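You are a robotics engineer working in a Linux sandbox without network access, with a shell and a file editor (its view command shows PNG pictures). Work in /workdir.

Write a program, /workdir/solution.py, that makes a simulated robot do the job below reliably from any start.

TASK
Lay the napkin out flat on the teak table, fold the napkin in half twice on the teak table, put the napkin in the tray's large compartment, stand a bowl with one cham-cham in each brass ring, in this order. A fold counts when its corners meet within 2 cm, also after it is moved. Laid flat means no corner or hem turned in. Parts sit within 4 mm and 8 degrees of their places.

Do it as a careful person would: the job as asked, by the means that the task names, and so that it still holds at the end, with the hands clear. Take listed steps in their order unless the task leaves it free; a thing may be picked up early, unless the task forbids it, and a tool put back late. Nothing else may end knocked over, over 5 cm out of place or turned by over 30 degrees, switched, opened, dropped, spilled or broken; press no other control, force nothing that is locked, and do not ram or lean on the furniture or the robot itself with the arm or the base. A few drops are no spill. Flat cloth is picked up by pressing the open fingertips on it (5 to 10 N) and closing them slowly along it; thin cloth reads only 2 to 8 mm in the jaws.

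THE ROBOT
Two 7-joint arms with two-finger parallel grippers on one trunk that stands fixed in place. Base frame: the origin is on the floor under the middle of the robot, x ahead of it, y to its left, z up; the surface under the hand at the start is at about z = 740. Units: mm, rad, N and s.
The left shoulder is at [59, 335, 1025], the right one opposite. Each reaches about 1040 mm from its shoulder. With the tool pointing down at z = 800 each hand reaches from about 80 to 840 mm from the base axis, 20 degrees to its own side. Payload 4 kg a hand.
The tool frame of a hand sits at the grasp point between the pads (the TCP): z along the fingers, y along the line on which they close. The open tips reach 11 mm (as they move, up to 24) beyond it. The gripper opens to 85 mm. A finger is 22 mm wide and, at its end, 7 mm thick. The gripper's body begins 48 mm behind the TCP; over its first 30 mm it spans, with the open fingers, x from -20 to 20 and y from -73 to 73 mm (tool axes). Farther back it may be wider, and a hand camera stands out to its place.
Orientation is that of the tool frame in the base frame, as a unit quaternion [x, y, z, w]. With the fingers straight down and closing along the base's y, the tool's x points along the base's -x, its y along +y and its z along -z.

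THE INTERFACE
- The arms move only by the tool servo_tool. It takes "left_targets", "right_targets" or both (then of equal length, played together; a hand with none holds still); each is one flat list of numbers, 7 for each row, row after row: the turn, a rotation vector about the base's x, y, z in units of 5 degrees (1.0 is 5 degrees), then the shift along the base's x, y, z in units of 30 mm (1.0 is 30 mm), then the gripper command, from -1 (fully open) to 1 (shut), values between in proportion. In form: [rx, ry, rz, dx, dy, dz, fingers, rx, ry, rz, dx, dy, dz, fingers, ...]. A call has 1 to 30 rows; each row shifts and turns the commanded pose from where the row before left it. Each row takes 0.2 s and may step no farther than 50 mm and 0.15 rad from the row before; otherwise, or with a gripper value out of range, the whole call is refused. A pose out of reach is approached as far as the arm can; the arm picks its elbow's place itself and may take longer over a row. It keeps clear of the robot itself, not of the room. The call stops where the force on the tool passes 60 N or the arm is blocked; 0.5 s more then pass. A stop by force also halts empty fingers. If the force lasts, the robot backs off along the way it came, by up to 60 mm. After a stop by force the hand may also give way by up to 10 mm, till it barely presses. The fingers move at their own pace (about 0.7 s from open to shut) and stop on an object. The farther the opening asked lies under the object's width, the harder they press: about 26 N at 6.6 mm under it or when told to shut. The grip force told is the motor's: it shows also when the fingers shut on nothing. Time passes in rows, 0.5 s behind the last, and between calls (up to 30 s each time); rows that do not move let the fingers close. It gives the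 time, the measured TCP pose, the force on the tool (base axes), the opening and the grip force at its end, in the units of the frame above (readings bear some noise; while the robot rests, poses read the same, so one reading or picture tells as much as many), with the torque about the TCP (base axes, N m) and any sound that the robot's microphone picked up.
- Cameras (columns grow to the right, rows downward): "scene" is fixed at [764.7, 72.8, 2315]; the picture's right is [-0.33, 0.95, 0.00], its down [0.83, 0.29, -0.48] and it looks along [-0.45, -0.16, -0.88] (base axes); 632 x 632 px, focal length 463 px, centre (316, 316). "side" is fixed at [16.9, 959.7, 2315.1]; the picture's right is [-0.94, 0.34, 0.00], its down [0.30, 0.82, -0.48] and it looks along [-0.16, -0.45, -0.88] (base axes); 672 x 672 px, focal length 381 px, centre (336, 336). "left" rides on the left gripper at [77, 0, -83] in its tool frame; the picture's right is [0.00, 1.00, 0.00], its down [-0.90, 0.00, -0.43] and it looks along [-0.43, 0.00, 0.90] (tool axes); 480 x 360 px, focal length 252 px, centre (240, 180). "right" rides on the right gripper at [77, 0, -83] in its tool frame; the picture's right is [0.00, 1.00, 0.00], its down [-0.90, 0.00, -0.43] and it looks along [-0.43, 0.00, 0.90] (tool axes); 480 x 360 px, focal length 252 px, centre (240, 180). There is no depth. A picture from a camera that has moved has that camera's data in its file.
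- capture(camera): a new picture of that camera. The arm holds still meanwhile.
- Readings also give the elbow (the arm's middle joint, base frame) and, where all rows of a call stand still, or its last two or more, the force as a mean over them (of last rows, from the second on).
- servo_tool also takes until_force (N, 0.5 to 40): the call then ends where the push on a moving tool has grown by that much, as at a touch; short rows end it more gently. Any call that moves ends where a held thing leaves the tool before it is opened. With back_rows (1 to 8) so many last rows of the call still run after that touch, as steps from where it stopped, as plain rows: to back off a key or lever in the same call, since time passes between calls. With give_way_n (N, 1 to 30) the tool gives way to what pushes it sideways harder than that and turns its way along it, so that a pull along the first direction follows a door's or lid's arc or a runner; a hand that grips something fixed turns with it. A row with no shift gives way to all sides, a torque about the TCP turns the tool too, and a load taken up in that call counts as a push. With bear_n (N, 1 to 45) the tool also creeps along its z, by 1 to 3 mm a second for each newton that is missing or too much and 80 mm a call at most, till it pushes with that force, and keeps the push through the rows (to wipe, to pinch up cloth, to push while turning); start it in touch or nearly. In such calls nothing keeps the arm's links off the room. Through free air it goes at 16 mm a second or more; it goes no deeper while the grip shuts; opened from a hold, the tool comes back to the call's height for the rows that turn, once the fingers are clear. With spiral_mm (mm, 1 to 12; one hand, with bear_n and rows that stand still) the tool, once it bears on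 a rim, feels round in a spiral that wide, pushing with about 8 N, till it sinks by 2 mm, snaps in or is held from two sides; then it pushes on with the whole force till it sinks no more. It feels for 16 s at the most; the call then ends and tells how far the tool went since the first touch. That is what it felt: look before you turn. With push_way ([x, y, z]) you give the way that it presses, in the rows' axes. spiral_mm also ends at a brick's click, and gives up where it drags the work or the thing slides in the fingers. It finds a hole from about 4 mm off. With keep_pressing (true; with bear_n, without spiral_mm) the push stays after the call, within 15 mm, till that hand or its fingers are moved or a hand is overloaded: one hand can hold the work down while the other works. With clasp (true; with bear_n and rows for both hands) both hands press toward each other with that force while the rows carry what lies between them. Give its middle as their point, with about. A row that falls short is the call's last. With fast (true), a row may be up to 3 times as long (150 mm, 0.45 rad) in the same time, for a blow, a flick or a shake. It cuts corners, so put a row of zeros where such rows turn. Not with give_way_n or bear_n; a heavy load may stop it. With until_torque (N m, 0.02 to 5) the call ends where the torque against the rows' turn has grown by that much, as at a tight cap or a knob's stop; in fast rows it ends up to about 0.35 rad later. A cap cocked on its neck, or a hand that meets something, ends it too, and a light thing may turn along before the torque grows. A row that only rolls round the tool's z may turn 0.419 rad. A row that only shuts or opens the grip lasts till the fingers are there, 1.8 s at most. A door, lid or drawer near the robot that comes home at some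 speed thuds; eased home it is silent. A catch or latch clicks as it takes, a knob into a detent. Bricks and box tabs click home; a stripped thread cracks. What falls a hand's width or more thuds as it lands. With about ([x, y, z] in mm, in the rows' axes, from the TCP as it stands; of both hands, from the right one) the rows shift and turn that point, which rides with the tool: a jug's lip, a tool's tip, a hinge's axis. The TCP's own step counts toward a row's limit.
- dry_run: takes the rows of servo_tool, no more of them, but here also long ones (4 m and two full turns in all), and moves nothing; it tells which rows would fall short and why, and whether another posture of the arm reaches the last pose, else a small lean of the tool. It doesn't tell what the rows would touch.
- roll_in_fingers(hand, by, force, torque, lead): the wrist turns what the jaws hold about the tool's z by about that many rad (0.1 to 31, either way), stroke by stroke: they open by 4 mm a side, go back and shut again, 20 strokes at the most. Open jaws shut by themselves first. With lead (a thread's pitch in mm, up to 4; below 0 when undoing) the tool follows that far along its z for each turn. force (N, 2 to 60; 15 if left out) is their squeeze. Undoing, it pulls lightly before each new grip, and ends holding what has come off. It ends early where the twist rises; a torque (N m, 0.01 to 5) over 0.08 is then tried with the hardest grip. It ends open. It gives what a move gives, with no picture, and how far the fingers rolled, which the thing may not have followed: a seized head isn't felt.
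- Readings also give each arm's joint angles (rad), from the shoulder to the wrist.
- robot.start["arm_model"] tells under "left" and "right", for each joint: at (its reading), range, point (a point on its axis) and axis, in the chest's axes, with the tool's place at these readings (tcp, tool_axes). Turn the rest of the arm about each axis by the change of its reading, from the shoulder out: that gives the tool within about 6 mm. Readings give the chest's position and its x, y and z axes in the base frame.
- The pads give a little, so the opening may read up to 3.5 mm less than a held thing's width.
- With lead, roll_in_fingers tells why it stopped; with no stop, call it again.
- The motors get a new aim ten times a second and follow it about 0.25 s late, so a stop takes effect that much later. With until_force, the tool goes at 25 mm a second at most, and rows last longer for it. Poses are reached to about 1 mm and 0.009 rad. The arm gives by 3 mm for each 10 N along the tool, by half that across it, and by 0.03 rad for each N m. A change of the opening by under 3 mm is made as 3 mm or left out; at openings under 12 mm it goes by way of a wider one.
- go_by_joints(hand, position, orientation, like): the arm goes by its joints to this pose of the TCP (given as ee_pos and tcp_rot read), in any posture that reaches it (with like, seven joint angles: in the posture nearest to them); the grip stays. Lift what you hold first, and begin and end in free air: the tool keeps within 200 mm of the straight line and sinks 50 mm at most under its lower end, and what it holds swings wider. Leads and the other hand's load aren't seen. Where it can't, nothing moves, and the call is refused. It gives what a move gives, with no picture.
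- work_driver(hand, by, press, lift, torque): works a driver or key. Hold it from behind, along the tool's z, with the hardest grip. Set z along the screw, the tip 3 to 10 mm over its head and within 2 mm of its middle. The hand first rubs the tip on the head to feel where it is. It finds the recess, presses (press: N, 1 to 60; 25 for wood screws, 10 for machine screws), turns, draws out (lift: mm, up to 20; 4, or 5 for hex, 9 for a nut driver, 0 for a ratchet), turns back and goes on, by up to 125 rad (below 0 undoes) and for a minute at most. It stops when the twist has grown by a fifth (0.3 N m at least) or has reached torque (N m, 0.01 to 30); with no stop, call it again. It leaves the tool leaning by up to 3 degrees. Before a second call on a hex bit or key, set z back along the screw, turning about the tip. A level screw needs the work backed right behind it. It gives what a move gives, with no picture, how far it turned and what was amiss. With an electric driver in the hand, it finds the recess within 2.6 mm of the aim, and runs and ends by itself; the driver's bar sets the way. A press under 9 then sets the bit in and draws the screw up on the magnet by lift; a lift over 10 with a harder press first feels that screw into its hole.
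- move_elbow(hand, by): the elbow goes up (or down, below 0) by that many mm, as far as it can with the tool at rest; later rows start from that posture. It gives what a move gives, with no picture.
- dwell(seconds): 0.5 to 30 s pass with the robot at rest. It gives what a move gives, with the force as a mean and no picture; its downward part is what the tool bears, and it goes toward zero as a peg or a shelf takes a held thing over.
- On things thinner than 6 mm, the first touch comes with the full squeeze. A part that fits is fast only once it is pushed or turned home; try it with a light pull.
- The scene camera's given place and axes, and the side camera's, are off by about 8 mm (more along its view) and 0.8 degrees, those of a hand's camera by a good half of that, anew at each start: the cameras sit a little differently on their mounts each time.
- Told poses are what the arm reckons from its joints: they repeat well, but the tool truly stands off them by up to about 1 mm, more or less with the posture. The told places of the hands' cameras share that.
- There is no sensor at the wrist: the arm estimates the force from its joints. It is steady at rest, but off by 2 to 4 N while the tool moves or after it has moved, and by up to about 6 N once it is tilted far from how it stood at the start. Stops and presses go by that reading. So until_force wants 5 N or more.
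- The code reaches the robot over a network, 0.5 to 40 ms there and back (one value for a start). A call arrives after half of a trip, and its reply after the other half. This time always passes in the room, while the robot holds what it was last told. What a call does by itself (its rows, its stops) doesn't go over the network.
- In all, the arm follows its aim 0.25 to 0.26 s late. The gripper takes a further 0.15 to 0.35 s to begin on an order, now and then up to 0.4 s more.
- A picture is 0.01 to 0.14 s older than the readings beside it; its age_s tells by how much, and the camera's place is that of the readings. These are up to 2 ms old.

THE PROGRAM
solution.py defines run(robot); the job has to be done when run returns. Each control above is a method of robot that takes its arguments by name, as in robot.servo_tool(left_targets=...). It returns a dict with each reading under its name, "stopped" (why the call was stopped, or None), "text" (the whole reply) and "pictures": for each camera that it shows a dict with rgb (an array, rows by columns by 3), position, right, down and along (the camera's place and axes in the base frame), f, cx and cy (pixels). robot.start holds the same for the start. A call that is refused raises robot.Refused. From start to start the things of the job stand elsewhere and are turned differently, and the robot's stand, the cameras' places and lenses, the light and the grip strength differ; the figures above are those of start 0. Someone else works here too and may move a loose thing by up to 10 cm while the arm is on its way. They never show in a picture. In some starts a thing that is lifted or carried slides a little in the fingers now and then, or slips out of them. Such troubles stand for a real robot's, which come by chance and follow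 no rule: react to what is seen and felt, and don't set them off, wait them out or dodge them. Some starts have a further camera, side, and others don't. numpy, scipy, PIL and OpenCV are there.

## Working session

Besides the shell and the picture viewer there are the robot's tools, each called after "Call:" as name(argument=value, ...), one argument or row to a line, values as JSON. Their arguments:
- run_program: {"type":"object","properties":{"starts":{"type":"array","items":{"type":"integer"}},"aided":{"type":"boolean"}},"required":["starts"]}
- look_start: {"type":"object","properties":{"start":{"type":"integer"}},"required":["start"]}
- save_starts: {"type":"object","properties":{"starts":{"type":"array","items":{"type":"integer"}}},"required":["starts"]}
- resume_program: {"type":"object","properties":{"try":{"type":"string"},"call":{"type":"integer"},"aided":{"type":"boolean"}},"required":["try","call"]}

Start 0 reads:
time: 0.0
left_ee_pos: [476.8, 261.0, 1052.2]
left_tcp_rot: [0.0, 1.0, 0.0, 0.0]
left_ft_force: [0.0, 0.0, 0.0]
left_torque: [0.0, 0.0, 0.0]
left_grip_width: 85.2
left_grip_force: 0.0
left_joint angles: [-0.271, 0.337, -0.607, 1.494, 0.194, 1.37, 2.793]
left_elbow: [189.0, 373.0, 1423.1]
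right_ee_pos: [515.4, -171.7, 1035.0]
right_tcp_rot: [0.0, 1.0, 0.001, 0.0]
right_ft_force: [0.0, 0.0, 0.0]
right_torque: [0.0, 0.0, 0.0]
right_grip_width: 85.2
right_grip_force: 0.2
right_joint angles: [-0.127, 0.541, -0.791, 1.326, 0.379, 1.424, 2.496]
right_elbow: [270.0, -363.8, 1387.9]
chest position: [-0.0, -0.1, 1024.8]
chest axes: [[1.0, 0.0, 0.0], [0.0, 1.0, 0.0], [0.0, 0.0, 1.0]]
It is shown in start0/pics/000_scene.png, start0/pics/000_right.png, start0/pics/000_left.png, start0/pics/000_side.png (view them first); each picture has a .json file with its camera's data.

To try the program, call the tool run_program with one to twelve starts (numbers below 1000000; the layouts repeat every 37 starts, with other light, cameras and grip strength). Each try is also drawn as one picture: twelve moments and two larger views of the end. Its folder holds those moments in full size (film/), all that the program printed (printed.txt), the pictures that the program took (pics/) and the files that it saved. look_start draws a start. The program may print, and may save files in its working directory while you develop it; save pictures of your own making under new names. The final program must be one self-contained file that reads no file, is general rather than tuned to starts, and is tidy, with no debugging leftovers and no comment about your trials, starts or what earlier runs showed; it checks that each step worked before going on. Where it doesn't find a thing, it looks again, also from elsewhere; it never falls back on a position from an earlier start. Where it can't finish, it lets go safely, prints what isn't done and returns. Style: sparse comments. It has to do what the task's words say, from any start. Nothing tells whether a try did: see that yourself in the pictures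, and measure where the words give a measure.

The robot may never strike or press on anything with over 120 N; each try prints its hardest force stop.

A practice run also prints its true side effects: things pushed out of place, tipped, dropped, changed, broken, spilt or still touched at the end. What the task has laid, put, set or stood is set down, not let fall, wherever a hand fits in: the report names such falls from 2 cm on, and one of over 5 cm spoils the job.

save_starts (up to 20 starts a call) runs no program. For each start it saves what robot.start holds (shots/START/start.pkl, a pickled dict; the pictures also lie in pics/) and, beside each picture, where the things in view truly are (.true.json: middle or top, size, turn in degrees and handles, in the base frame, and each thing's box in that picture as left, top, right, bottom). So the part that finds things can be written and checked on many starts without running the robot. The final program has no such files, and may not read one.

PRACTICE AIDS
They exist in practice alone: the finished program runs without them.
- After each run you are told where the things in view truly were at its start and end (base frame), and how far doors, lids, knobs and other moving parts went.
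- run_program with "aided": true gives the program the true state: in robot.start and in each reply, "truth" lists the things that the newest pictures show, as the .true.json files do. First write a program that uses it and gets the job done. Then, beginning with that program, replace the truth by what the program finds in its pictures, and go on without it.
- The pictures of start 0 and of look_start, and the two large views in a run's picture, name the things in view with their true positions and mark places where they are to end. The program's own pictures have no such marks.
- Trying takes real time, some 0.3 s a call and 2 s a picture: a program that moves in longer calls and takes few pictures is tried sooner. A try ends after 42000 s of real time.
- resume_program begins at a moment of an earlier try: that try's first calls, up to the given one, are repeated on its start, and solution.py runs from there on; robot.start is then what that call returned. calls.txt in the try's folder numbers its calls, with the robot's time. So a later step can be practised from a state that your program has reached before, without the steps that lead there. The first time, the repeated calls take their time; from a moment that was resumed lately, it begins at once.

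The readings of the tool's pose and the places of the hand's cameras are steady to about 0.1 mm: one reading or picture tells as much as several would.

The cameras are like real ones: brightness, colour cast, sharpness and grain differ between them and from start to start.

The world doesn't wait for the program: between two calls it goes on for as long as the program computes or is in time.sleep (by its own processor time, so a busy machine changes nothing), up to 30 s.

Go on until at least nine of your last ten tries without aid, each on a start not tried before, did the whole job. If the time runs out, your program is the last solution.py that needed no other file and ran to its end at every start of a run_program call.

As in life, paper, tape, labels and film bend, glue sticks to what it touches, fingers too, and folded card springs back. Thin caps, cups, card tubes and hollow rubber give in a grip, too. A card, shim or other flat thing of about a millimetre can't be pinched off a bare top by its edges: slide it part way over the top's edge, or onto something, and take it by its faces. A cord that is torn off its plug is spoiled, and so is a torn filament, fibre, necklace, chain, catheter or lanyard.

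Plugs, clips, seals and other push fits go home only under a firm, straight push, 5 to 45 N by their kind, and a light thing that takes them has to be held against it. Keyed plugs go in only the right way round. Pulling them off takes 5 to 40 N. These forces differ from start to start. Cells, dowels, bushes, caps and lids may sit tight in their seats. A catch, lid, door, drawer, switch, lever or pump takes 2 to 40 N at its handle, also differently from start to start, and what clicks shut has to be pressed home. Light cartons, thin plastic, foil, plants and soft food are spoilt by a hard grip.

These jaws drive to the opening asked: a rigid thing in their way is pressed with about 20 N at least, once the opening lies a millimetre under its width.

```bash
cd /workdir; ls -laR . | head -50; cat start0/pics/*.json; nproc; free -g; python3 -V
```

```text
.:
total 16
drwxr-xr-x  4 agent agent 4096 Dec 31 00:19 .
drwxr-xr-x 22 root  root  4096 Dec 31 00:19 ..
drwxr-xr-x  2 agent agent 4096 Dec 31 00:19 pics
drwxr-xr-x  3 agent agent 4096 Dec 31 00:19 start0

./pics:
total 8
drwxr-xr-x 2 agent agent 4096 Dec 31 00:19 .
drwxr-xr-x 4 agent agent 4096 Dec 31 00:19 ..

./start0:
total 12
drwxr-xr-x 3 agent agent 4096 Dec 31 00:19 .
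drwxr-xr-x 4 agent agent 4096 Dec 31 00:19 ..
drwxr-xr-x 2 agent agent 4096 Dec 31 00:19 pics

./start0/pics:
total 1884
drwxr-xr-x 2 agent agent   4096 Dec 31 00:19 .
drwxr-xr-x 3 agent agent   4096 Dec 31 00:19 ..
-rw-r--r-- 1 agent agent    193 Jan  1  1970 000_left.json
-rw-r--r-- 1 agent agent 260032 Jan  1  1970 000_left.png
-rw-r--r-- 1 agent agent    193 Jan  1  1970 000_right.json
-rw-r--r-- 1 agent agent 267995 Jan  1  1970 000_right.png
-rw-r--r-- 1 agent agent    193 Jan  1  1970 000_scene.json
-rw-r--r-- 1 agent agent 601943 Jan  1  1970 000_scene.png
-rw-r--r-- 1 agent agent    195 Jan  1  1970 000_side.json
-rw-r--r-- 1 agent agent 768659 Jan  1  1970 000_side.png
{"position": [399.7, 260.2, 1135.1], "right": [-0.0008, 1.0, 0.0005], "down": [0.9027, 0.0005, 0.4302], "along": [0.4302, 0.0008, -0.9027], "f": 252.2, "cx": 240.0, "cy": 180.0, "age_s": 0.027}{"position": [438.0, -171.3, 1117.5], "right": [0.0003, 1.0, 0.0016], "down": [0.9028, -0.0009, 0.4303], "along": [0.4303, 0.0014, -0.9028], "f": 252.2, "cx": 240.0, "cy": 180.0, "age_s": 0.04}{"position": [764.7, 72.8, 2315.0], "right": [-0.3251, 0.9457, 0.0], "down": [0.83, 0.2853, -0.4792], "along": [-0.4532, -0.1558, -0.8777], "f": 463.3, "cx": 316.0, "cy": 316.0, "age_s": 0.037}{"position": [16.9, 959.7, 2315.1], "right": [-0.9414, 0.3373, 0.0], "down": [0.2955, 0.8249, -0.4819], "along": [-0.1625, -0.4537, -0.8762], "f": 380.6, "cx": 336.0, "cy": 336.0, "age_s": 0.054}2
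               total        used        free      shared  buff/cache   available
Mem:               3           0           3           0           0           3
Swap:              0           0           0
Python 3.13.15
```

View /workdir/start0/pics/000_scene.png

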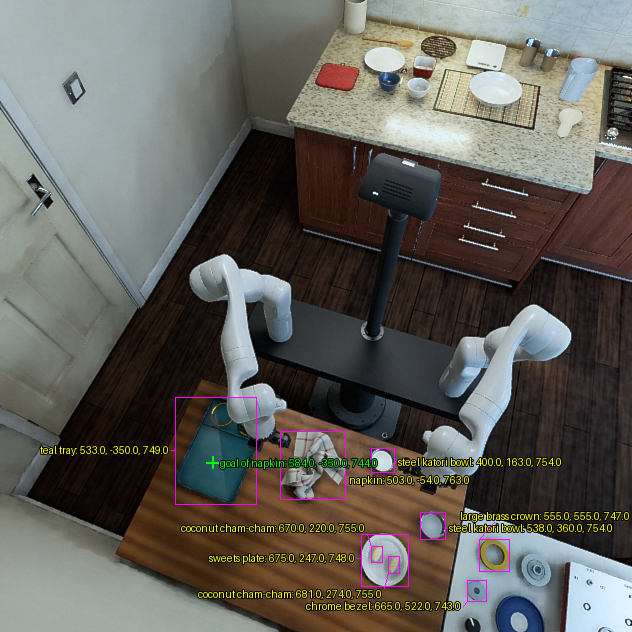

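View /workdir/start0/pics/000_side.png

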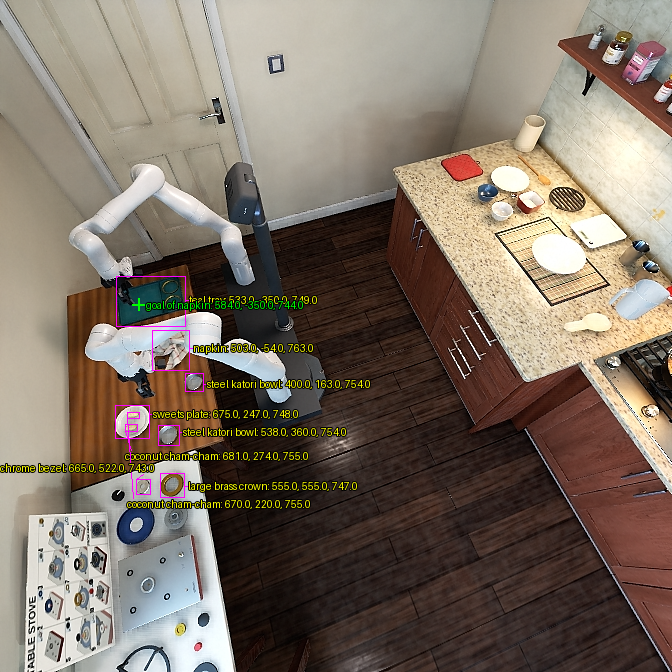

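View /workdir/start0/pics/000_left.png

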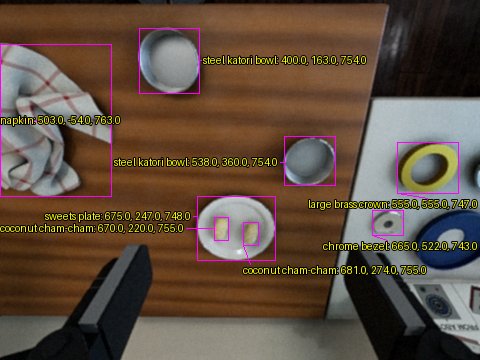

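View /workdir/start0/pics/000_right.png

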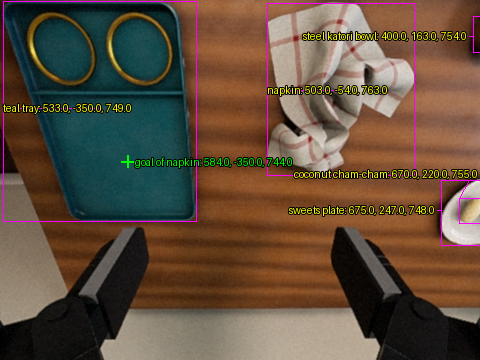

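Call:
save_starts(
  starts=[0,1,2,3,4,5,6,7,8,9,10,11,12,13,14,15,16,17,18,19],
)

```text
shots/0: start.pkl, pics/000_scene.true.json, pics/000_right.true.json, pics/000_left.true.json, pics/000_side.true.json
shots/1: start.pkl, pics/000_scene.true.json, pics/000_right.true.json, pics/000_left.true.json, pics/000_side.true.json
shots/2: start.pkl, pics/000_scene.true.json, pics/000_right.true.json, pics/000_left.true.json, pics/000_side.true.json
shots/3: start.pkl, pics/000_scene.true.json, pics/000_right.true.json, pics/000_left.true.json, pics/000_side.true.json
shots/4: start.pkl, pics/000_scene.true.json, pics/000_right.true.json, pics/000_left.true.json, pics/000_side.true.json
shots/5: start.pkl, pics/000_scene.true.json, pics/000_right.true.json, pics/000_left.true.json, pics/000_side.true.json
shots/6: start.pkl, pics/000_scene.true.json, pics/000_right.true.json, pics/000_left.true.json, pics/000_side.true.json
shots/7: start.pkl, pics/000_scene.true.json, pics/000_right.true.json, pics/000_left.true.json, pics/000_side.true.json
shots/8: start.pkl, pics/000_scene.true.json, pics/000_right.true.json, pics/000_left.true.json, pics/000_side.true.json
shots/9: start.pkl, pics/000_scene.true.json, pics/000_right.true.json, pics/000_left.true.json, pics/000_side.true.json
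shots/10: start.pkl, pics/000_scene.true.json, pics/000_right.true.json, pics/000_left.true.json, pics/000_side.true.json
shots/11: start.pkl, pics/000_scene.true.json, pics/000_right.true.json, pics/000_left.true.json, pics/000_side.true.json
shots/12: start.pkl, pics/000_scene.true.json, pics/000_right.true.json, pics/000_left.true.json, pics/000_side.true.json
shots/13: start.pkl, pics/000_scene.true.json, pics/000_right.true.json, pics/000_left.true.json, pics/000_side.true.json
shots/14: start.pkl, pics/000_scene.true.json, pics/000_right.true.json, pics/000_left.true.json, pics/000_side.true.json
shots/15: start.pkl, pics/000_scene.true.json, pics/000_right.true.json, pics/000_left.true.json, pics/000_side.true.json
shots/16: start.pkl, pics/000_scene.true.json, pics/000_right.true.json, pics/000_left.true.json, pics/000_side.true.json
shots/17: start.pkl, pics/000_scene.true.json, pics/000_right.true.json, pics/000_left.true.json, pics/000_side.true.json
shots/18: start.pkl, pics/000_scene.true.json, pics/000_right.true.json, pics/000_left.true.json, pics/000_side.true.json
shots/19: start.pkl, pics/000_scene.true.json, pics/000_right.true.json, pics/000_left.true.json, pics/000_side.true.json
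```

```bash
cd /workdir; ls shots/0 shots/0/pics; cat shots/0/pics/000_scene.true.json; echo; python3 -c "
import pickle
d=pickle.load(open('shots/0/start.pkl','rb'))
for k,v in d.items():
    if k=='pictures':
        for c,p in v.items(): print(c,{a:(b if a!='rgb' else b.shape) for a,b in p.items()})
    else: print(k,repr(v))
"; python3 -c "import cv2,scipy,numpy;print(cv2.__version__,scipy.__version__,numpy.__version__)"; pip list 2>/dev/null
```

```text
shots/0:
pics
start.pkl

shots/0/pics:
000_left.json
000_left.png
000_left.true.json
000_right.json
000_right.png
000_right.true.json
000_scene.json
000_scene.png
000_scene.true.json
000_side.json
000_side.png
000_side.true.json
{"time_s": 0.0, "things": [{"name": "napkin", "centre": [503.0, -54.0, 763.0], "corners": [[439.0, 39.0, 753.0], [397.0, -136.0, 741.0], [580.0, -128.0, 741.0], [517.0, 51.0, 741.0]], "top_z": 812.0, "own_corners": [[580.0, -128.0, 741.0], [569.0, -22.0, 741.0], [517.0, 51.0, 741.0], [397.0, -136.0, 741.0]], "lies_open": 0.28, "box": [280, 431, 345, 499]}, {"name": "teak table", "top": [633.0, -42.0, 740.0], "size": [955.0, 580.0], "yaw": 90.0}, {"name": "tray's large compartment", "top": [584.0, -350.0, 744.0], "size": [202.0, 200.0], "yaw": 90.0}, {"name": "steel katori bowl", "centre": [538.0, 360.0, 754.0], "size": [76.0, 74.0, 28.0], "yaw": -87.0, "tilt": 0, "foot_top_z": [740.0, 768.0], "box": [420, 512, 445, 539]}, {"name": "coconut cham-cham", "centre": [681.0, 274.0, 755.0], "size": [46.0, 24.0, 20.0], "yaw": 168.0, "tilt": 0, "foot_top_z": [745.0, 765.0], "box": [388, 556, 399, 573]}, {"name": "steel katori bowl", "centre": [400.0, 163.0, 754.0], "size": [76.0, 74.0, 28.0], "yaw": -167.0, "tilt": 0, "foot_top_z": [740.0, 768.0], "box": [371, 448, 394, 472]}, {"name": "coconut cham-cham",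 "centre": [670.0, 220.0, 755.0], "size": [46.0, 24.0, 20.0], "yaw": 168.0, "tilt": 0, "foot_top_z": [745.0, 765.0], "box": [371, 546, 382, 562]}, {"name": "teal tray", "centre": [533.0, -350.0, 749.0], "size": [210.0, 310.0, 18.0], "yaw": -90.0, "tilt": 0, "foot_top_z": [740.0, 758.0], "box": [175, 397, 256, 504]}, {"name": "sweets plate", "centre": [675.0, 247.0, 748.0], "size": [140.0, 140.0, 16.0], "yaw": 78.0, "tilt": 0, "foot_top_z": [740.0, 756.0], "box": [361, 534, 408, 586]}, {"name": "large brass crown", "centre": [555.0, 555.0, 747.0], "size": [84.0, 84.0, 15.0], "yaw": -90.0, "tilt": 0, "foot_top_z": [740.0, 755.0], "box": [479, 539, 509, 571]}, {"name": "chrome bezel", "centre": [665.0, 522.0, 743.0], "size": [52.0, 52.0, 7.0], "yaw": -90.0, "tilt": 0, "foot_top_z": [740.0, 747.0], "box": [467, 580, 486, 601]}]}
stopped None
text 'time: 0.0\nleft_ee_pos: [476.8, 261.0, 1052.2]\nleft_tcp_rot: [0.0, 1.0, 0.0, 0.0]\nleft_ft_force: [0.0, 0.0, 0.0]\nleft_torque: [0.0, 0.0, 0.0]\nleft_grip_width: 85.2\nleft_grip_force: 0.0\nleft_joint angles: [-0.271, 0.337, -0.607, 1.494, 0.194, 1.37, 2.793]\nleft_elbow: [189.0, 373.0, 1423.1]\nright_ee_pos: [515.4, -171.7, 1035.0]\nright_tcp_rot: [0.0, 1.0, 0.001, 0.0]\nright_ft_force: [0.0, 0.0, 0.0]\nright_torque: [0.0, 0.0, 0.0]\nright_grip_width: 85.2\nright_grip_force: 0.2\nright_joint angles: [-0.127, 0.541, -0.791, 1.326, 0.379, 1.424, 2.496]\nright_elbow: [270.0, -363.8, 1387.9]\nchest position: [-0.0, -0.1, 1024.8]\nchest axes: [[1.0, 0.0, 0.0], [0.0, 1.0, 0.0], [0.0, 0.0, 1.0]]'
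time 0.0
left_ee_pos [476.8, 261.0, 1052.2]
left_tcp_rot [0.0, 1.0, 0.0, 0.0]
left_ft_force [0.0, 0.0, 0.0]
left_torque [0.0, 0.0, 0.0]
left_grip_width 85.2
left_grip_force 0.0
left_joint angles [-0.271, 0.337, -0.607, 1.494, 0.194, 1.37, 2.793]
left_elbow [189.0, 373.0, 1423.1]
right_ee_pos [515.4, -171.7, 1035.0]
right_tcp_rot [0.0, 1.0, 0.001, 0.0]
right_ft_force [0.0, 0.0, 0.0]
right_torque [0.0, 0.0, 0.0]
right_grip_width 85.2
right_grip_force 0.2
right_joint angles [-0.127, 0.541, -0.791, 1.326, 0.379, 1.424, 2.496]
right_elbow [270.0, -363.8, 1387.9]
chest position [-0.0, -0.1, 1024.8]
chest axes [[1.0, 0.0, 0.0], [0.0, 1.0, 0.0], [0.0, 0.0, 1.0]]
scene {'position': array([ 764.7,   72.8, 2315. ]), 'right': array([-0.3251,  0.9457,  0.    ]), 'down': array([ 0.83  ,  0.2853, -0.4792]), 'along': array([-0.4532, -0.1558, -0.8777]), 'f': 463.3, 'cx': 316.0, 'cy': 316.0, 'age_s': 0.037, 'rgb': (632, 632, 3)}
right {'position': array([ 438. , -171.3, 1117.5]), 'right': array([3.0e-04, 1.0e+00, 1.6e-03]), 'down': array([ 9.028e-01, -9.000e-04,  4.303e-01]), 'along': array([ 0.4303,  0.0014, -0.9028]), 'f': 252.2, 'cx': 240.0, 'cy': 180.0, 'age_s': 0.04, 'rgb': (360, 480, 3)}
left {'position': array([ 399.7,  260.2, 1135.1]), 'right': array([-8.e-04,  1.e+00,  5.e-04]), 'down': array([9.027e-01, 5.000e-04, 4.302e-01]), 'along': array([ 4.302e-01,  8.000e-04, -9.027e-01]), 'f': 252.2, 'cx': 240.0, 'cy': 180.0, 'age_s': 0.027, 'rgb': (360, 480, 3)}
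side {'position': array([  16.9,  959.7, 2315.1]), 'right': array([-0.9414,  0.3373,  0.    ]), 'down': array([ 0.2955,  0.8249, -0.4819]), 'along': array([-0.1625, -0.4537, -0.8762]), 'f': 380.6, 'cx': 336.0, 'cy': 336.0, 'age_s': 0.054, 'rgb': (672, 672, 3)}
arm_model {'left': {'at': [-0.2707, 0.33755, -0.60772, 1.49418, 0.19443, 1.37008, 2.792], 'range': [[-3.05433, 3.05433], [-2.19911, 2.19911], [-3.05433, 3.05433], [0.03491, 2.53073], [-3.05433, 3.05433], [-2.04204, 2.04204], [-3.05433, 3.05433]], 'point': [[60.0, 330.0, -128.4], [58.6, 335.2, 0.0], [124.0, 359.9, 198.5], [189.2, 372.6, 398.2], [379.3, 296.8, 358.0], [476.8, 261.1, 336.9], [476.8, 260.9, 169.5]], 'axis': [[0.0, 0.0, -1.0], [-0.2673, 0.9636, 0.0], [0.3192, 0.0885, 0.9436], [0.2997, 0.9351, -0.1891], [0.9209, -0.3353, -0.1988], [0.3422, 0.9396, 0.0003], [0.0006, 0.0001, -1.0]], 'slides': [False, False, False, False, False, False, False], 'tcp': [476.9, 260.9, 27.4], 'tool_axes': [[-1.0, -0.0003, -0.0006], [-0.0003, 1.0, 0.0001], [0.0006, 0.0001, -1.0]]}, 'right': {'at': [-0.12671, 0.54088, -0.79046, 1.32732, 0.37856, 1.42419, 2.49669], 'range': [[-3.05433, 3.05433], [-2.19911, 2.19911], [-3.05433, 3.05433], [0.03491, 2.53073], [-3.05433, 3.05433], [-2.04204, 2.04204], [-3.05433, 3.05433]], 'point': [[60.0, -330.0, -128.4], [59.3, -335.3, 0.0], [166.0, -355.3, 180.3], [270.2, -364.1, 363.0], [431.7, -235.2, 335.1], [515.4, -172.1, 319.8], [515.4, -171.8, 152.3]], 'axis': [[0.0, 0.0, 1.0], [0.1263, 0.992, 0.0], [-0.5108, 0.065, -0.8572], [-0.5154, 0.7749, 0.3659], [-0.7909, -0.5946, 0.1449], [-0.6009, 0.7994, 0.0003], [-0.0007, -0.0009, 1.0]], 'slides': [False, False, False, False, False, False, False], 'tcp': [515.5, -171.7, 10.3], 'tool_axes': [[-1.0, 0.0004, -0.0007], [0.0004, 1.0, 0.0009], [0.0007,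 0.0009, -1.0]]}}
4.12.0 1.16.1 2.3.5
```

Call:
save_starts(
  starts=[20,21,22,23,24,25,26,27,28,29,30,31,32,33,34,35,36,37,38,39],
)

```text
shots/20: start.pkl, pics/000_scene.true.json, pics/000_right.true.json, pics/000_left.true.json, pics/000_side.true.json
shots/21: start.pkl, pics/000_scene.true.json, pics/000_right.true.json, pics/000_left.true.json, pics/000_side.true.json
shots/22: start.pkl, pics/000_scene.true.json, pics/000_right.true.json, pics/000_left.true.json, pics/000_side.true.json
shots/23: start.pkl, pics/000_scene.true.json, pics/000_right.true.json, pics/000_left.true.json, pics/000_side.true.json
shots/24: start.pkl, pics/000_scene.true.json, pics/000_right.true.json, pics/000_left.true.json, pics/000_side.true.json
shots/25: start.pkl, pics/000_scene.true.json, pics/000_right.true.json, pics/000_left.true.json, pics/000_side.true.json
shots/26: start.pkl, pics/000_scene.true.json, pics/000_right.true.json, pics/000_left.true.json, pics/000_side.true.json
shots/27: start.pkl, pics/000_scene.true.json, pics/000_right.true.json, pics/000_left.true.json, pics/000_side.true.json
shots/28: start.pkl, pics/000_scene.true.json, pics/000_right.true.json, pics/000_left.true.json, pics/000_side.true.json
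shots/29: start.pkl, pics/000_scene.true.json, pics/000_right.true.json, pics/000_left.true.json, pics/000_side.true.json
shots/30: start.pkl, pics/000_scene.true.json, pics/000_right.true.json, pics/000_left.true.json, pics/000_side.true.json
shots/31: start.pkl, pics/000_scene.true.json, pics/000_right.true.json, pics/000_left.true.json, pics/000_side.true.json
shots/32: start.pkl, pics/000_scene.true.json, pics/000_right.true.json, pics/000_left.true.json, pics/000_side.true.json
shots/33: start.pkl, pics/000_scene.true.json, pics/000_right.true.json, pics/000_left.true.json, pics/000_side.true.json
shots/34: start.pkl, pics/000_scene.true.json, pics/000_right.true.json, pics/000_left.true.json, pics/000_side.true.json
shots/35: start.pkl, pics/000_scene.true.json, pics/000_right.true.json, pics/000_left.true.json, pics/000_side.true.json
shots/36: start.pkl, pics/000_scene.true.json, pics/000_right.true.json, pics/000_left.true.json, pics/000_side.true.json
shots/37: start.pkl, pics/000_scene.true.json, pics/000_right.true.json, pics/000_left.true.json, pics/000_side.true.json
shots/38: start.pkl, pics/000_scene.true.json, pics/000_right.true.json, pics/000_left.true.json, pics/000_side.true.json
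shots/39: start.pkl, pics/000_scene.true.json, pics/000_right.true.json, pics/000_left.true.json, pics/000_side.true.json
```

```bash
cd /workdir; mkdir -p dev; cat > dev/mont.py <<'E'
import pickle,json,sys,numpy as np,cv2
def ld(s): return pickle.load(open(f'shots/{s}/start.pkl','rb'))
def ortho(p,z,x0,x1,y0,y1,res):
    xs=np.arange(x0,x1,res);ys=np.arange(y0,y1,res)
    X,Y=np.meshgrid(xs,ys,indexing='ij')
    P=np.stack([X,Y,np.full_like(X,z,dtype=float)],-1)-p['position']
    d=P@p['along'];u=p['cx']+p['f']*(P@p['right'])/d;v=p['cy']+p['f']*(P@p['down'])/d
    return cv2.remap(p['rgb'],(u-.5).astype('f4'),(v-.5).astype('f4'),cv2.INTER_CUBIC)
if __name__=='__main__':
  for b in range(0,40,20):
    ims=[]
    for s in range(b,b+20):
        d=ld(s);im=ortho(d['pictures']['scene'],740,250,1000,-700,700,3.)
        im=np.ascontiguousarray(im);cv2.putText(im,str(s),(5,20),0,.7,(255,255,0),2);ims.append(im)
    cv2.imwrite(f'dev/m{b}.png',np.vstack([np.hstack(ims[i:i+4]) for i in range(0,20,4)])[...,::-1])
E
python3 dev/mont.py; python3 - <<'E'
import json,pickle,glob
for s in range(40):
    d=pickle.load(open(f'shots/{s}/start.pkl','rb'))
    T={}
    for f in glob.glob(f'shots/{s}/pics/*.true.json'):
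        for t in json.load(open(f))['things']:
            T[(t['name'],tuple(t.get('centre',t.get('top'))))]=t
    print(s,list(d['pictures']),d['left_ee_pos'],d['right_ee_pos'],d['chest position'],d['pictures']['scene']['position'],d['pictures']['scene']['f'],d['pictures']['left']['f'])
    if s<8:
      for t in T.values():
        print('    ',{k:v for k,v in t.items() if k not in('box','corners')})
E
```

```text
0 ['scene', 'right', 'left', 'side'] [476.8, 261.0, 1052.2] [515.4, -171.7, 1035.0] [-0.0, -0.1, 1024.8] [ 764.7   72.8 2315. ] 463.3 252.2
     {'name': 'napkin', 'centre': [503.0, -54.0, 763.0], 'top_z': 812.0, 'own_corners': [[580.0, -128.0, 741.0], [569.0, -22.0, 741.0], [517.0, 51.0, 741.0], [397.0, -136.0, 741.0]], 'lies_open': 0.28}
     {'name': 'teak table', 'top': [633.0, -42.0, 740.0], 'size': [955.0, 580.0], 'yaw': 90.0}
     {'name': "tray's large compartment", 'top': [584.0, -350.0, 744.0], 'size': [202.0, 200.0], 'yaw': 90.0}
     {'name': 'steel katori bowl', 'centre': [538.0, 360.0, 754.0], 'size': [76.0, 74.0, 28.0], 'yaw': -87.0, 'tilt': 0, 'foot_top_z': [740.0, 768.0]}
     {'name': 'coconut cham-cham', 'centre': [681.0, 274.0, 755.0], 'size': [46.0, 24.0, 20.0], 'yaw': 168.0, 'tilt': 0, 'foot_top_z': [745.0, 765.0]}
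     {'name': 'steel katori bowl', 'centre': [400.0, 163.0, 754.0], 'size': [76.0, 74.0, 28.0], 'yaw': -167.0, 'tilt': 0, 'foot_top_z': [740.0, 768.0]}
     {'name': 'coconut cham-cham', 'centre': [670.0, 220.0, 755.0], 'size': [46.0, 24.0, 20.0], 'yaw': 168.0, 'tilt': 0, 'foot_top_z': [745.0, 765.0]}
     {'name': 'teal tray', 'centre': [533.0, -350.0, 749.0], 'size': [210.0, 310.0, 18.0], 'yaw': -90.0, 'tilt': 0, 'foot_top_z': [740.0, 758.0]}
     {'name': 'sweets plate', 'centre': [675.0, 247.0, 748.0], 'size': [140.0, 140.0, 16.0], 'yaw': 78.0, 'tilt': 0, 'foot_top_z': [740.0, 756.0]}
     {'name': 'large brass crown', 'centre': [555.0, 555.0, 747.0], 'size': [84.0, 84.0, 15.0], 'yaw': -90.0, 'tilt': 0, 'foot_top_z': [740.0, 755.0]}
     {'name': 'chrome bezel', 'centre': [665.0, 522.0, 743.0], 'size': [52.0, 52.0, 7.0], 'yaw': -90.0, 'tilt': 0, 'foot_top_z': [740.0, 747.0]}
1 ['scene', 'right', 'left', 'side'] [565.7, 299.4, 989.0] [530.6, -117.0, 993.4] [-0.1, 0.0, 1024.8] [ 777.2  790.3 2114.2] 368.4 252.2
     {'name': 'napkin', 'centre': [558.0, -28.0, 768.0], 'top_z': 818.0, 'own_corners': [[661.0, -33.0, 741.0], [591.0, 54.0, 741.0], [510.0, 58.0, 741.0], [485.0, -127.0, 741.0]], 'lies_open': 0.23}
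     {'name': 'teak table', 'top': [683.0, 8.0, 740.0], 'size': [955.0, 580.0], 'yaw': 90.0}
     {'name': "tray's large compartment", 'top': [634.0, -300.0, 744.0], 'size': [202.0, 200.0], 'yaw': 90.0}
     {'name': 'steel katori bowl', 'centre': [475.0, 394.0, 754.0], 'size': [76.0, 74.0, 28.0], 'yaw': 109.0, 'tilt': 0, 'foot_top_z': [740.0, 768.0]}
     {'name': 'coconut cham-cham', 'centre': [708.0, 294.0, 755.0], 'size': [46.0, 24.0, 20.0], 'yaw': -160.0, 'tilt': 0, 'foot_top_z': [745.0, 765.0]}
     {'name': 'steel katori bowl', 'centre': [500.0, 271.0, 754.0], 'size': [76.0, 74.0, 28.0], 'yaw': -52.0, 'tilt': 0, 'foot_top_z': [740.0, 768.0]}
     {'name': 'coconut cham-cham', 'centre': [727.0, 242.0, 755.0], 'size': [46.0, 24.0, 20.0], 'yaw': -160.0, 'tilt': 0, 'foot_top_z': [745.0, 765.0]}
     {'name': 'sweets plate', 'centre': [717.0, 268.0, 748.0], 'size': [140.0, 140.0, 16.0], 'yaw': 110.0, 'tilt': 0, 'foot_top_z': [740.0, 756.0]}
     {'name': 'teal tray', 'centre': [583.0, -300.0, 749.0], 'size': [210.0, 310.0, 18.0], 'yaw': -90.0, 'tilt': 0, 'foot_top_z': [740.0, 758.0]}
     {'name': 'large brass crown', 'centre': [605.0, 605.0, 747.0], 'size': [84.0, 84.0, 15.0], 'yaw': -90.0, 'tilt': 0, 'foot_top_z': [740.0, 755.0]}
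     {'name': 'chrome bezel', 'centre': [715.0, 572.0, 743.0], 'size': [52.0, 52.0, 7.0], 'yaw': -90.0, 'tilt': 0, 'foot_top_z': [740.0, 747.0]}
     {'name': 'stove knob', 'centre': [805.0, 575.0, 751.0], 'size': [40.0, 40.0, 22.0], 'yaw': -55.0, 'tilt': 0, 'foot_top_z': [740.0, 762.0]}
2 ['scene', 'right', 'left', 'side'] [522.9, 148.6, 1008.8] [502.0, -375.6, 1002.0] [0.0, -0.1, 1024.9] [ 725.8 1187.1 1325.3] 356.8 252.2
     {'name': 'napkin', 'centre': [533.0, -120.0, 766.0], 'top_z': 816.0, 'own_corners': [[630.0, -144.0, 741.0], [563.0, -73.0, 741.0], [528.0, -30.0, 741.0], [452.0, -220.0, 741.0]], 'lies_open': 0.25}
     {'name': 'teak table', 'top': [583.0, -142.0, 740.0], 'size': [955.0, 580.0], 'yaw': 90.0}
     {'name': "tray's large compartment", 'top': [534.0, -450.0, 744.0], 'size': [202.0, 200.0], 'yaw': 90.0}
     {'name': 'steel katori bowl', 'centre': [398.0, 240.0, 754.0], 'size': [76.0, 74.0, 28.0], 'yaw': 144.0, 'tilt': 0, 'foot_top_z': [740.0, 768.0]}
     {'name': 'coconut cham-cham', 'centre': [613.0, 137.0, 755.0], 'size': [46.0, 24.0, 20.0], 'yaw': 157.0, 'tilt': 0, 'foot_top_z': [745.0, 765.0]}
     {'name': 'steel katori bowl', 'centre': [408.0, 67.0, 754.0], 'size': [76.0, 74.0, 28.0], 'yaw': 107.0, 'tilt': 0, 'foot_top_z': [740.0, 768.0]}
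     {'name': 'coconut cham-cham', 'centre': [592.0, 86.0, 755.0], 'size': [46.0, 24.0, 20.0], 'yaw': 157.0, 'tilt': 0, 'foot_top_z': [745.0, 765.0]}
     {'name': 'teal tray', 'centre': [483.0, -450.0, 749.0], 'size': [210.0, 310.0, 18.0], 'yaw': -90.0, 'tilt': 0, 'foot_top_z': [740.0, 758.0]}
     {'name': 'sweets plate', 'centre': [602.0, 111.0, 748.0], 'size': [140.0, 140.0, 16.0], 'yaw': 67.0, 'tilt': 0, 'foot_top_z': [740.0, 756.0]}
     {'name': 'chrome bezel', 'centre': [615.0, 422.0, 743.0], 'size': [52.0, 52.0, 7.0], 'yaw': -90.0, 'tilt': 0, 'foot_top_z': [740.0, 747.0]}
     {'name': 'large brass crown', 'centre': [505.0, 455.0, 747.0], 'size': [84.0, 84.0, 15.0], 'yaw': -90.0, 'tilt': 0, 'foot_top_z': [740.0, 755.0]}
     {'name': 'stove knob', 'centre': [705.0, 425.0, 751.0], 'size': [40.0, 40.0, 22.0], 'yaw': -55.0, 'tilt': 0, 'foot_top_z': [740.0, 762.0]}
3 ['scene', 'right', 'left', 'side'] [440.3, 318.6, 1069.1] [442.7, -124.7, 1048.1] [0.2, 0.1, 1024.8] [ 162.6 1670.2 2066.4] 438.5 252.2
     {'name': 'napkin', 'centre': [395.0, 90.0, 767.0], 'top_z': 819.0, 'own_corners': [[482.0, 33.0, 741.0], [439.0, 132.0, 742.0], [392.0, 205.0, 741.0], [290.0, 13.0, 741.0]], 'lies_open': 0.26}
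     {'name': 'teak table', 'top': [483.0, 8.0, 740.0], 'size': [955.0, 580.0], 'yaw': 90.0}
     {'name': "tray's large compartment", 'top': [434.0, -300.0, 744.0], 'size': [202.0, 200.0], 'yaw': 90.0}
     {'name': 'steel katori bowl', 'centre': [268.0, 447.0, 754.0], 'size': [76.0, 74.0, 28.0], 'yaw': 66.0, 'tilt': 0, 'foot_top_z': [740.0, 768.0]}
     {'name': 'coconut cham-cham', 'centre': [456.0, 315.0, 755.0], 'size': [46.0, 24.0, 20.0], 'yaw': -176.0, 'tilt': 0, 'foot_top_z': [745.0, 765.0]}
     {'name': 'steel katori bowl', 'centre': [279.0, 324.0, 754.0], 'size': [76.0, 74.0, 28.0], 'yaw': 40.0, 'tilt': 0, 'foot_top_z': [740.0, 768.0]}
     {'name': 'coconut cham-cham', 'centre': [460.0, 260.0, 755.0], 'size': [46.0, 24.0, 20.0], 'yaw': -176.0, 'tilt': 0, 'foot_top_z': [745.0, 765.0]}
     {'name': 'sweets plate', 'centre': [458.0, 287.0, 748.0], 'size': [140.0, 140.0, 16.0], 'yaw': 94.0, 'tilt': 0, 'foot_top_z': [740.0, 756.0]}
     {'name': 'teal tray', 'centre': [383.0, -300.0, 749.0], 'size': [210.0, 310.0, 18.0], 'yaw': -90.0, 'tilt': 0, 'foot_top_z': [740.0, 758.0]}
     {'name': 'chrome bezel', 'centre': [515.0, 572.0, 743.0], 'size': [52.0, 52.0, 7.0], 'yaw': -90.0, 'tilt': 0, 'foot_top_z': [740.0, 747.0]}
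     {'name': 'large brass crown', 'centre': [405.0, 605.0, 747.0], 'size': [84.0, 84.0, 15.0], 'yaw': -90.0, 'tilt': 0, 'foot_top_z': [740.0, 755.0]}
     {'name': 'stove knob', 'centre': [605.0, 575.0, 751.0], 'size': [40.0, 40.0, 22.0], 'yaw': -55.0, 'tilt': 0, 'foot_top_z': [740.0, 762.0]}
4 ['scene', 'right', 'left', 'side'] [430.4, 160.9, 1066.9] [439.5, -134.7, 1088.9] [0.1, 0.1, 1024.9] [  711.8 -1097.7  1841.8] 470.9 252.2
     {'name': 'napkin', 'centre': [547.0, -13.0, 762.0], 'top_z': 808.0, 'own_corners': [[648.0, -47.0, 741.0], [593.0, 39.0, 741.0], [534.0, 83.0, 744.0], [469.0, -113.0, 741.0]], 'lies_open': 0.24}
     {'name': 'teak table', 'top': [583.0, -42.0, 740.0], 'size': [955.0, 580.0], 'yaw': 90.0}
     {'name': "tray's large compartment", 'top': [534.0, -350.0, 744.0], 'size': [202.0, 200.0], 'yaw': 90.0}
     {'name': 'steel katori bowl', 'centre': [407.0, 364.0, 754.0], 'size': [76.0, 74.0, 28.0], 'yaw': -136.0, 'tilt': 0, 'foot_top_z': [740.0, 768.0]}
     {'name': 'coconut cham-cham', 'centre': [624.0, 197.0, 755.0], 'size': [46.0, 24.0, 20.0], 'yaw': 152.0, 'tilt': 0, 'foot_top_z': [745.0, 765.0]}
     {'name': 'steel katori bowl', 'centre': [366.0, 187.0, 754.0], 'size': [76.0, 74.0, 28.0], 'yaw': -142.0, 'tilt': 0, 'foot_top_z': [740.0, 768.0]}
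     {'name': 'coconut cham-cham', 'centre': [598.0, 149.0, 755.0], 'size': [46.0, 24.0, 20.0], 'yaw': 152.0, 'tilt': 0, 'foot_top_z': [745.0, 765.0]}
     {'name': 'sweets plate', 'centre': [611.0, 173.0, 748.0], 'size': [140.0, 140.0, 16.0], 'yaw': 62.0, 'tilt': 0, 'foot_top_z': [740.0, 756.0]}
     {'name': 'teal tray', 'centre': [483.0, -350.0, 749.0], 'size': [210.0, 310.0, 18.0], 'yaw': -90.0, 'tilt': 0, 'foot_top_z': [740.0, 758.0]}
5 ['scene', 'right', 'left', 'side'] [478.5, 257.5, 1027.2] [430.5, -162.7, 1095.8] [-0.0, -0.2, 1024.8] [ 737.2 1404.5 2042.2] 438.9 252.2
     {'name': 'napkin', 'centre': [584.0, -41.0, 767.0], 'top_z': 820.0, 'own_corners': [[670.0, -98.0, 741.0], [621.0, 8.0, 740.0], [587.0, 56.0, 741.0], [490.0, -125.0, 741.0]], 'lies_open': 0.25}
     {'name': "tray's large compartment", 'top': [584.0, -350.0, 744.0], 'size': [202.0, 200.0], 'yaw': 90.0}
     {'name': 'steel katori bowl', 'centre': [400.0, 357.0, 754.0], 'size': [76.0, 74.0, 28.0], 'yaw': -154.0, 'tilt': 0, 'foot_top_z': [740.0, 768.0]}
     {'name': 'coconut cham-cham', 'centre': [680.0, 244.0, 755.0], 'size': [46.0, 24.0, 20.0], 'yaw': -168.0, 'tilt': 0, 'foot_top_z': [745.0, 765.0]}
     {'name': 'steel katori bowl', 'centre': [526.0, 177.0, 754.0], 'size': [76.0, 74.0, 28.0], 'yaw': -108.0, 'tilt': 0, 'foot_top_z': [740.0, 768.0]}
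     {'name': 'coconut cham-cham', 'centre': [692.0, 191.0, 755.0], 'size': [46.0, 24.0, 20.0], 'yaw': -168.0, 'tilt': 0, 'foot_top_z': [745.0, 765.0]}
     {'name': 'sweets plate', 'centre': [686.0, 217.0, 748.0], 'size': [140.0, 140.0, 16.0], 'yaw': 102.0, 'tilt': 0, 'foot_top_z': [740.0, 756.0]}
     {'name': 'teal tray', 'centre': [533.0, -350.0, 749.0], 'size': [210.0, 310.0, 18.0], 'yaw': -90.0, 'tilt': 0, 'foot_top_z': [740.0, 758.0]}
     {'name': 'large brass crown', 'centre': [555.0, 555.0, 747.0], 'size': [84.0, 84.0, 15.0], 'yaw': -90.0, 'tilt': 0, 'foot_top_z': [740.0, 755.0]}
     {'name': 'chrome bezel', 'centre': [665.0, 522.0, 743.0], 'size': [52.0, 52.0, 7.0], 'yaw': -90.0, 'tilt': 0, 'foot_top_z': [740.0, 747.0]}
6 ['scene', 'right', 'left', 'side'] [443.9, 118.4, 1064.7] [476.7, -261.9, 1057.7] [0.1, 0.1, 1024.9] [ 678.3 1286.2 1209.2] 357.2 252.2
     {'name': 'napkin', 'centre': [579.0, -140.0, 762.0], 'top_z': 811.0, 'own_corners': [[669.0, -194.0, 741.0], [622.0, -101.0, 741.0], [579.0, -38.0, 741.0], [483.0, -230.0, 741.0]], 'lies_open': 0.28}
     {'name': 'teak table', 'top': [633.0, -142.0, 740.0], 'size': [955.0, 580.0], 'yaw': 90.0}
     {'name': "tray's large compartment", 'top': [584.0, -450.0, 744.0], 'size': [202.0, 200.0], 'yaw': 90.0}
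     {'name': 'steel katori bowl', 'centre': [438.0, 217.0, 754.0], 'size': [76.0, 74.0, 28.0], 'yaw': 112.0, 'tilt': 0, 'foot_top_z': [740.0, 768.0]}
     {'name': 'coconut cham-cham', 'centre': [629.0, 178.0, 755.0], 'size': [46.0, 24.0, 20.0], 'yaw': 150.0, 'tilt': 0, 'foot_top_z': [745.0, 765.0]}
     {'name': 'steel katori bowl', 'centre': [406.0, 80.0, 754.0], 'size': [76.0, 74.0, 28.0], 'yaw': -24.0, 'tilt': 0, 'foot_top_z': [740.0, 768.0]}
     {'name': 'coconut cham-cham', 'centre': [601.0, 130.0, 755.0], 'size': [46.0, 24.0, 20.0], 'yaw': 150.0, 'tilt': 0, 'foot_top_z': [745.0, 765.0]}
     {'name': 'sweets plate', 'centre': [615.0, 154.0, 748.0], 'size': [140.0, 140.0, 16.0], 'yaw': 60.0, 'tilt': 0, 'foot_top_z': [740.0, 756.0]}
     {'name': 'teal tray', 'centre': [533.0, -450.0, 749.0], 'size': [210.0, 310.0, 18.0], 'yaw': -90.0, 'tilt': 0, 'foot_top_z': [740.0, 758.0]}
7 ['scene', 'right', 'left', 'side'] [442.2, 315.2, 1072.0] [522.0, -149.6, 1020.2] [-0.0, 0.1, 1024.8] [-197.3 1366.3 1993. ] 363.5 252.2
     {'name': 'napkin', 'centre': [377.0, -29.0, 766.0], 'top_z': 820.0, 'own_corners': [[459.0, -96.0, 741.0], [426.0, 4.0, 741.0], [397.0, 89.0, 746.0], [271.0, -101.0, 741.0]], 'lies_open': 0.27}
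     {'name': 'teak table', 'top': [483.0, 8.0, 740.0], 'size': [955.0, 580.0], 'yaw': 90.0}
     {'name': "tray's large compartment", 'top': [434.0, -300.0, 744.0], 'size': [202.0, 200.0], 'yaw': 90.0}
     {'name': 'steel katori bowl', 'centre': [255.0, 422.0, 754.0], 'size': [76.0, 74.0, 28.0], 'yaw': -137.0, 'tilt': 0, 'foot_top_z': [740.0, 768.0]}
     {'name': 'coconut cham-cham', 'centre': [427.0, 290.0, 755.0], 'size': [46.0, 24.0, 20.0], 'yaw': 157.0, 'tilt': 0, 'foot_top_z': [745.0, 765.0]}
     {'name': 'steel katori bowl', 'centre': [242.0, 170.0, 754.0], 'size': [76.0, 74.0, 28.0], 'yaw': 152.0, 'tilt': 0, 'foot_top_z': [740.0, 768.0]}
     {'name': 'coconut cham-cham', 'centre': [405.0, 239.0, 755.0], 'size': [46.0, 24.0, 20.0], 'yaw': 157.0, 'tilt': 0, 'foot_top_z': [745.0, 765.0]}
     {'name': 'sweets plate', 'centre': [416.0, 265.0, 748.0], 'size': [140.0, 140.0, 16.0], 'yaw': 67.0, 'tilt': 0, 'foot_top_z': [740.0, 756.0]}
     {'name': 'teal tray', 'centre': [383.0, -300.0, 749.0], 'size': [210.0, 310.0, 18.0], 'yaw': -90.0, 'tilt': 0, 'foot_top_z': [740.0, 758.0]}
     {'name': 'chrome bezel', 'centre': [515.0, 572.0, 743.0], 'size': [52.0, 52.0, 7.0], 'yaw': -90.0, 'tilt': 0, 'foot_top_z': [740.0, 747.0]}
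     {'name': 'large brass crown', 'centre': [405.0, 605.0, 747.0], 'size': [84.0, 84.0, 15.0], 'yaw': -90.0, 'tilt': 0, 'foot_top_z': [740.0, 755.0]}
     {'name': 'stove knob', 'centre': [605.0, 575.0, 751.0], 'size': [40.0, 40.0, 22.0], 'yaw': -55.0, 'tilt': 0, 'foot_top_z': [740.0, 762.0]}
8 ['scene', 'right', 'left', 'side'] [505.2, 199.5, 1026.5] [484.8, -245.9, 1014.7] [-0.1, -0.1, 1024.5] [  690.3 -1177.8  1828.7] 502.6 252.2
9 ['scene', 'right', 'left', 'side'] [539.5, 421.2, 1000.5] [454.2, -71.4, 1073.7] [-0.1, -0.0, 1024.7] [-144.5 1244.9 2170.5] 369.3 252.2
10 ['scene', 'right', 'left', 'side'] [430.2, 162.4, 1079.4] [504.6, -202.0, 1039.7] [-0.1, -0.1, 1024.8] [  72.1 1413.9 1766.9] 364.4 252.2
11 ['scene', 'right', 'left', 'side'] [490.4, 234.0, 1052.5] [492.2, -229.9, 1008.9] [-0.1, -0.0, 1024.8] [ 811.6  500.7 2193.6] 391.2 252.2
12 ['scene', 'right', 'left', 'side'] [518.4, 163.7, 1000.6] [488.3, -239.0, 1009.8] [-0.0, -0.2, 1024.7] [ 743.2 -509.8 2232.9] 387.3 252.2
13 ['scene', 'right', 'left', 'side'] [422.5, 448.9, 1075.5] [376.0, 8.9, 1075.7] [0.1, -0.2, 1024.6] [ 870.7  418.1 2272.7] 479.9 252.2
14 ['scene', 'right', 'left', 'side'] [500.1, 213.3, 1044.1] [487.1, -240.6, 989.2] [-0.1, 0.1, 1024.7] [ 794.1 -656.6 2152.9] 433.8 252.2
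15 ['scene', 'right', 'left', 'side'] [416.1, 195.8, 1071.5] [479.4, -255.8, 1030.6] [0.2, -0.1, 1024.6] [ 704.7  979.7 1884.8] 360.8 252.2
16 ['scene', 'right', 'left', 'side'] [503.6, 204.3, 1028.9] [507.8, -191.8, 1011.0] [-0.1, 0.0, 1024.8] [ 797.  1377.1 2129. ] 441.2 252.2
17 ['scene', 'right', 'left', 'side'] [497.0, 219.8, 1030.3] [448.8, -99.9, 1069.7] [0.0, -0.0, 1024.9] [ 627.7 -915.3 2130. ] 433.9 252.2
18 ['scene', 'right', 'left', 'side'] [507.0, 195.4, 1021.6] [489.2, -236.5, 1039.2] [0.0, -0.1, 1024.8] [ 767.7 -601.1 2221. ] 407.5 252.2
19 ['scene', 'right', 'left', 'side'] [523.2, 147.2, 1001.5] [464.9, -282.2, 1094.8] [0.2, 0.0, 1024.8] [ 786.5  230.6 2263. ] 472.2 252.2
20 ['scene', 'right', 'left', 'side'] [511.2, 184.7, 991.1] [477.2, -259.6, 1057.5] [0.0, 0.0, 1024.9] [  577.8 -1152.4  1873.8] 463.7 252.2
21 ['scene', 'right', 'left', 'side'] [457.7, 47.1, 1003.7] [483.7, -398.5, 988.4] [0.0, 0.1, 1024.8] [ 710.   819.1 1780.6] 356.1 252.2
22 ['scene', 'right', 'left', 'side'] [447.1, 107.3, 1052.1] [450.9, -304.0, 1043.5] [0.2, -0.2, 1024.9] [ 822.   633.6 2120.9] 373.4 252.2
23 ['scene', 'right', 'left', 'side'] [482.1, 577.5, 1039.4] [376.4, -12.7, 994.2] [0.3, 0.1, 1024.8] [ 712.1 -459.7 2232.8] 422.1 252.2
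24 ['scene', 'right', 'left', 'side'] [485.1, 397.6, 1058.6] [534.8, -93.5, 1014.9] [-0.0, -0.0, 1024.7] [ 809.9 1308.5 1187.2] 359.3 252.2
25 ['scene', 'right', 'left', 'side'] [515.0, 291.3, 1029.1] [511.5, -181.5, 993.5] [0.1, 0.1, 1024.8] [-1227.9  1098.7  1965.6] 389.4 252.2
26 ['scene', 'right', 'left', 'side'] [466.4, 278.8, 1029.5] [517.6, -165.2, 1037.6] [-0.0, -0.0, 1024.9] [ 664.6 1370.6 2079. ] 443.4 252.2
27 ['scene', 'right', 'left', 'side'] [542.1, -39.0, 1068.0] [448.1, -439.0, 1082.7] [0.0, -0.0, 1024.8] [ 734.3 1069.  1220.9] 357.6 252.2
28 ['scene', 'right', 'left', 'side'] [489.6, 236.1, 989.2] [521.6, -150.8, 1015.7] [0.2, -0.1, 1024.7] [ 872.1  342.3 2234.6] 467.1 252.2
29 ['scene', 'right', 'left', 'side'] [477.6, 259.4, 1072.2] [446.3, -110.7, 1041.6] [-0.1, -0.0, 1025.0] [ 823.8  399.8 2258. ] 451.3 252.2
30 ['scene', 'right', 'left', 'side'] [512.3, 181.4, 1042.0] [473.3, -266.9, 1085.6] [0.1, 0.1, 1024.8] [ 687.1 1066.3 1846.4] 355.8 252.2
31 ['scene', 'right', 'left', 'side'] [488.1, 239.2, 1011.4] [419.6, -188.3, 1068.9] [0.1, 0.1, 1024.8] [ 744.3 1359.  2092.5] 439.3 252.2
32 ['scene', 'right', 'left', 'side'] [494.4, 225.8, 1000.8] [514.0, -174.9, 1008.0] [0.0, 0.0, 1024.8] [  15.4 1575.  2208. ] 437.7 252.2
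33 ['scene', 'right', 'left', 'side'] [549.5, 549.5, 1011.1] [449.4, -94.1, 1090.4] [-0.1, -0.0, 1024.8] [-1116.5  1484.1  2306.5] 431.3 252.2
34 ['scene', 'right', 'left', 'side'] [477.0, 260.9, 1080.3] [525.0, -136.7, 998.8] [-0.0, 0.0, 1024.9] [ 112.5 1782.1 1904.8] 436.9 252.2
35 ['scene', 'right', 'left', 'side'] [536.2, 324.5, 998.6] [510.4, -185.9, 1044.6] [-0.1, 0.0, 1024.7] [ 814.7 -574.1 2195. ] 428.2 252.2
36 ['scene', 'right', 'left', 'side'] [484.8, 365.5, 1001.0] [374.1, -36.6, 1077.0] [-0.1, -0.2, 1024.9] [ 679.6 -806.2 2010.5] 449.1 252.2
37 ['scene', 'right', 'left', 'side'] [416.8, 194.9, 1075.4] [520.6, -154.2, 997.9] [0.2, -0.2, 1024.8] [ 681.2 1140.2 1770.6] 354.1 252.2
38 ['scene', 'right', 'left', 'side'] [493.7, 309.8, 1011.8] [449.3, -98.5, 1064.0] [-0.1, -0.1, 1024.7] [ 875.9 -695.1 2076.9] 438.3 252.2
39 ['scene', 'right', 'left', 'side'] [454.1, 71.4, 1021.9] [485.9, -380.1, 1089.2] [0.1, -0.0, 1024.9] [ 549.   423.6 2319.1] 384.9 252.2
```

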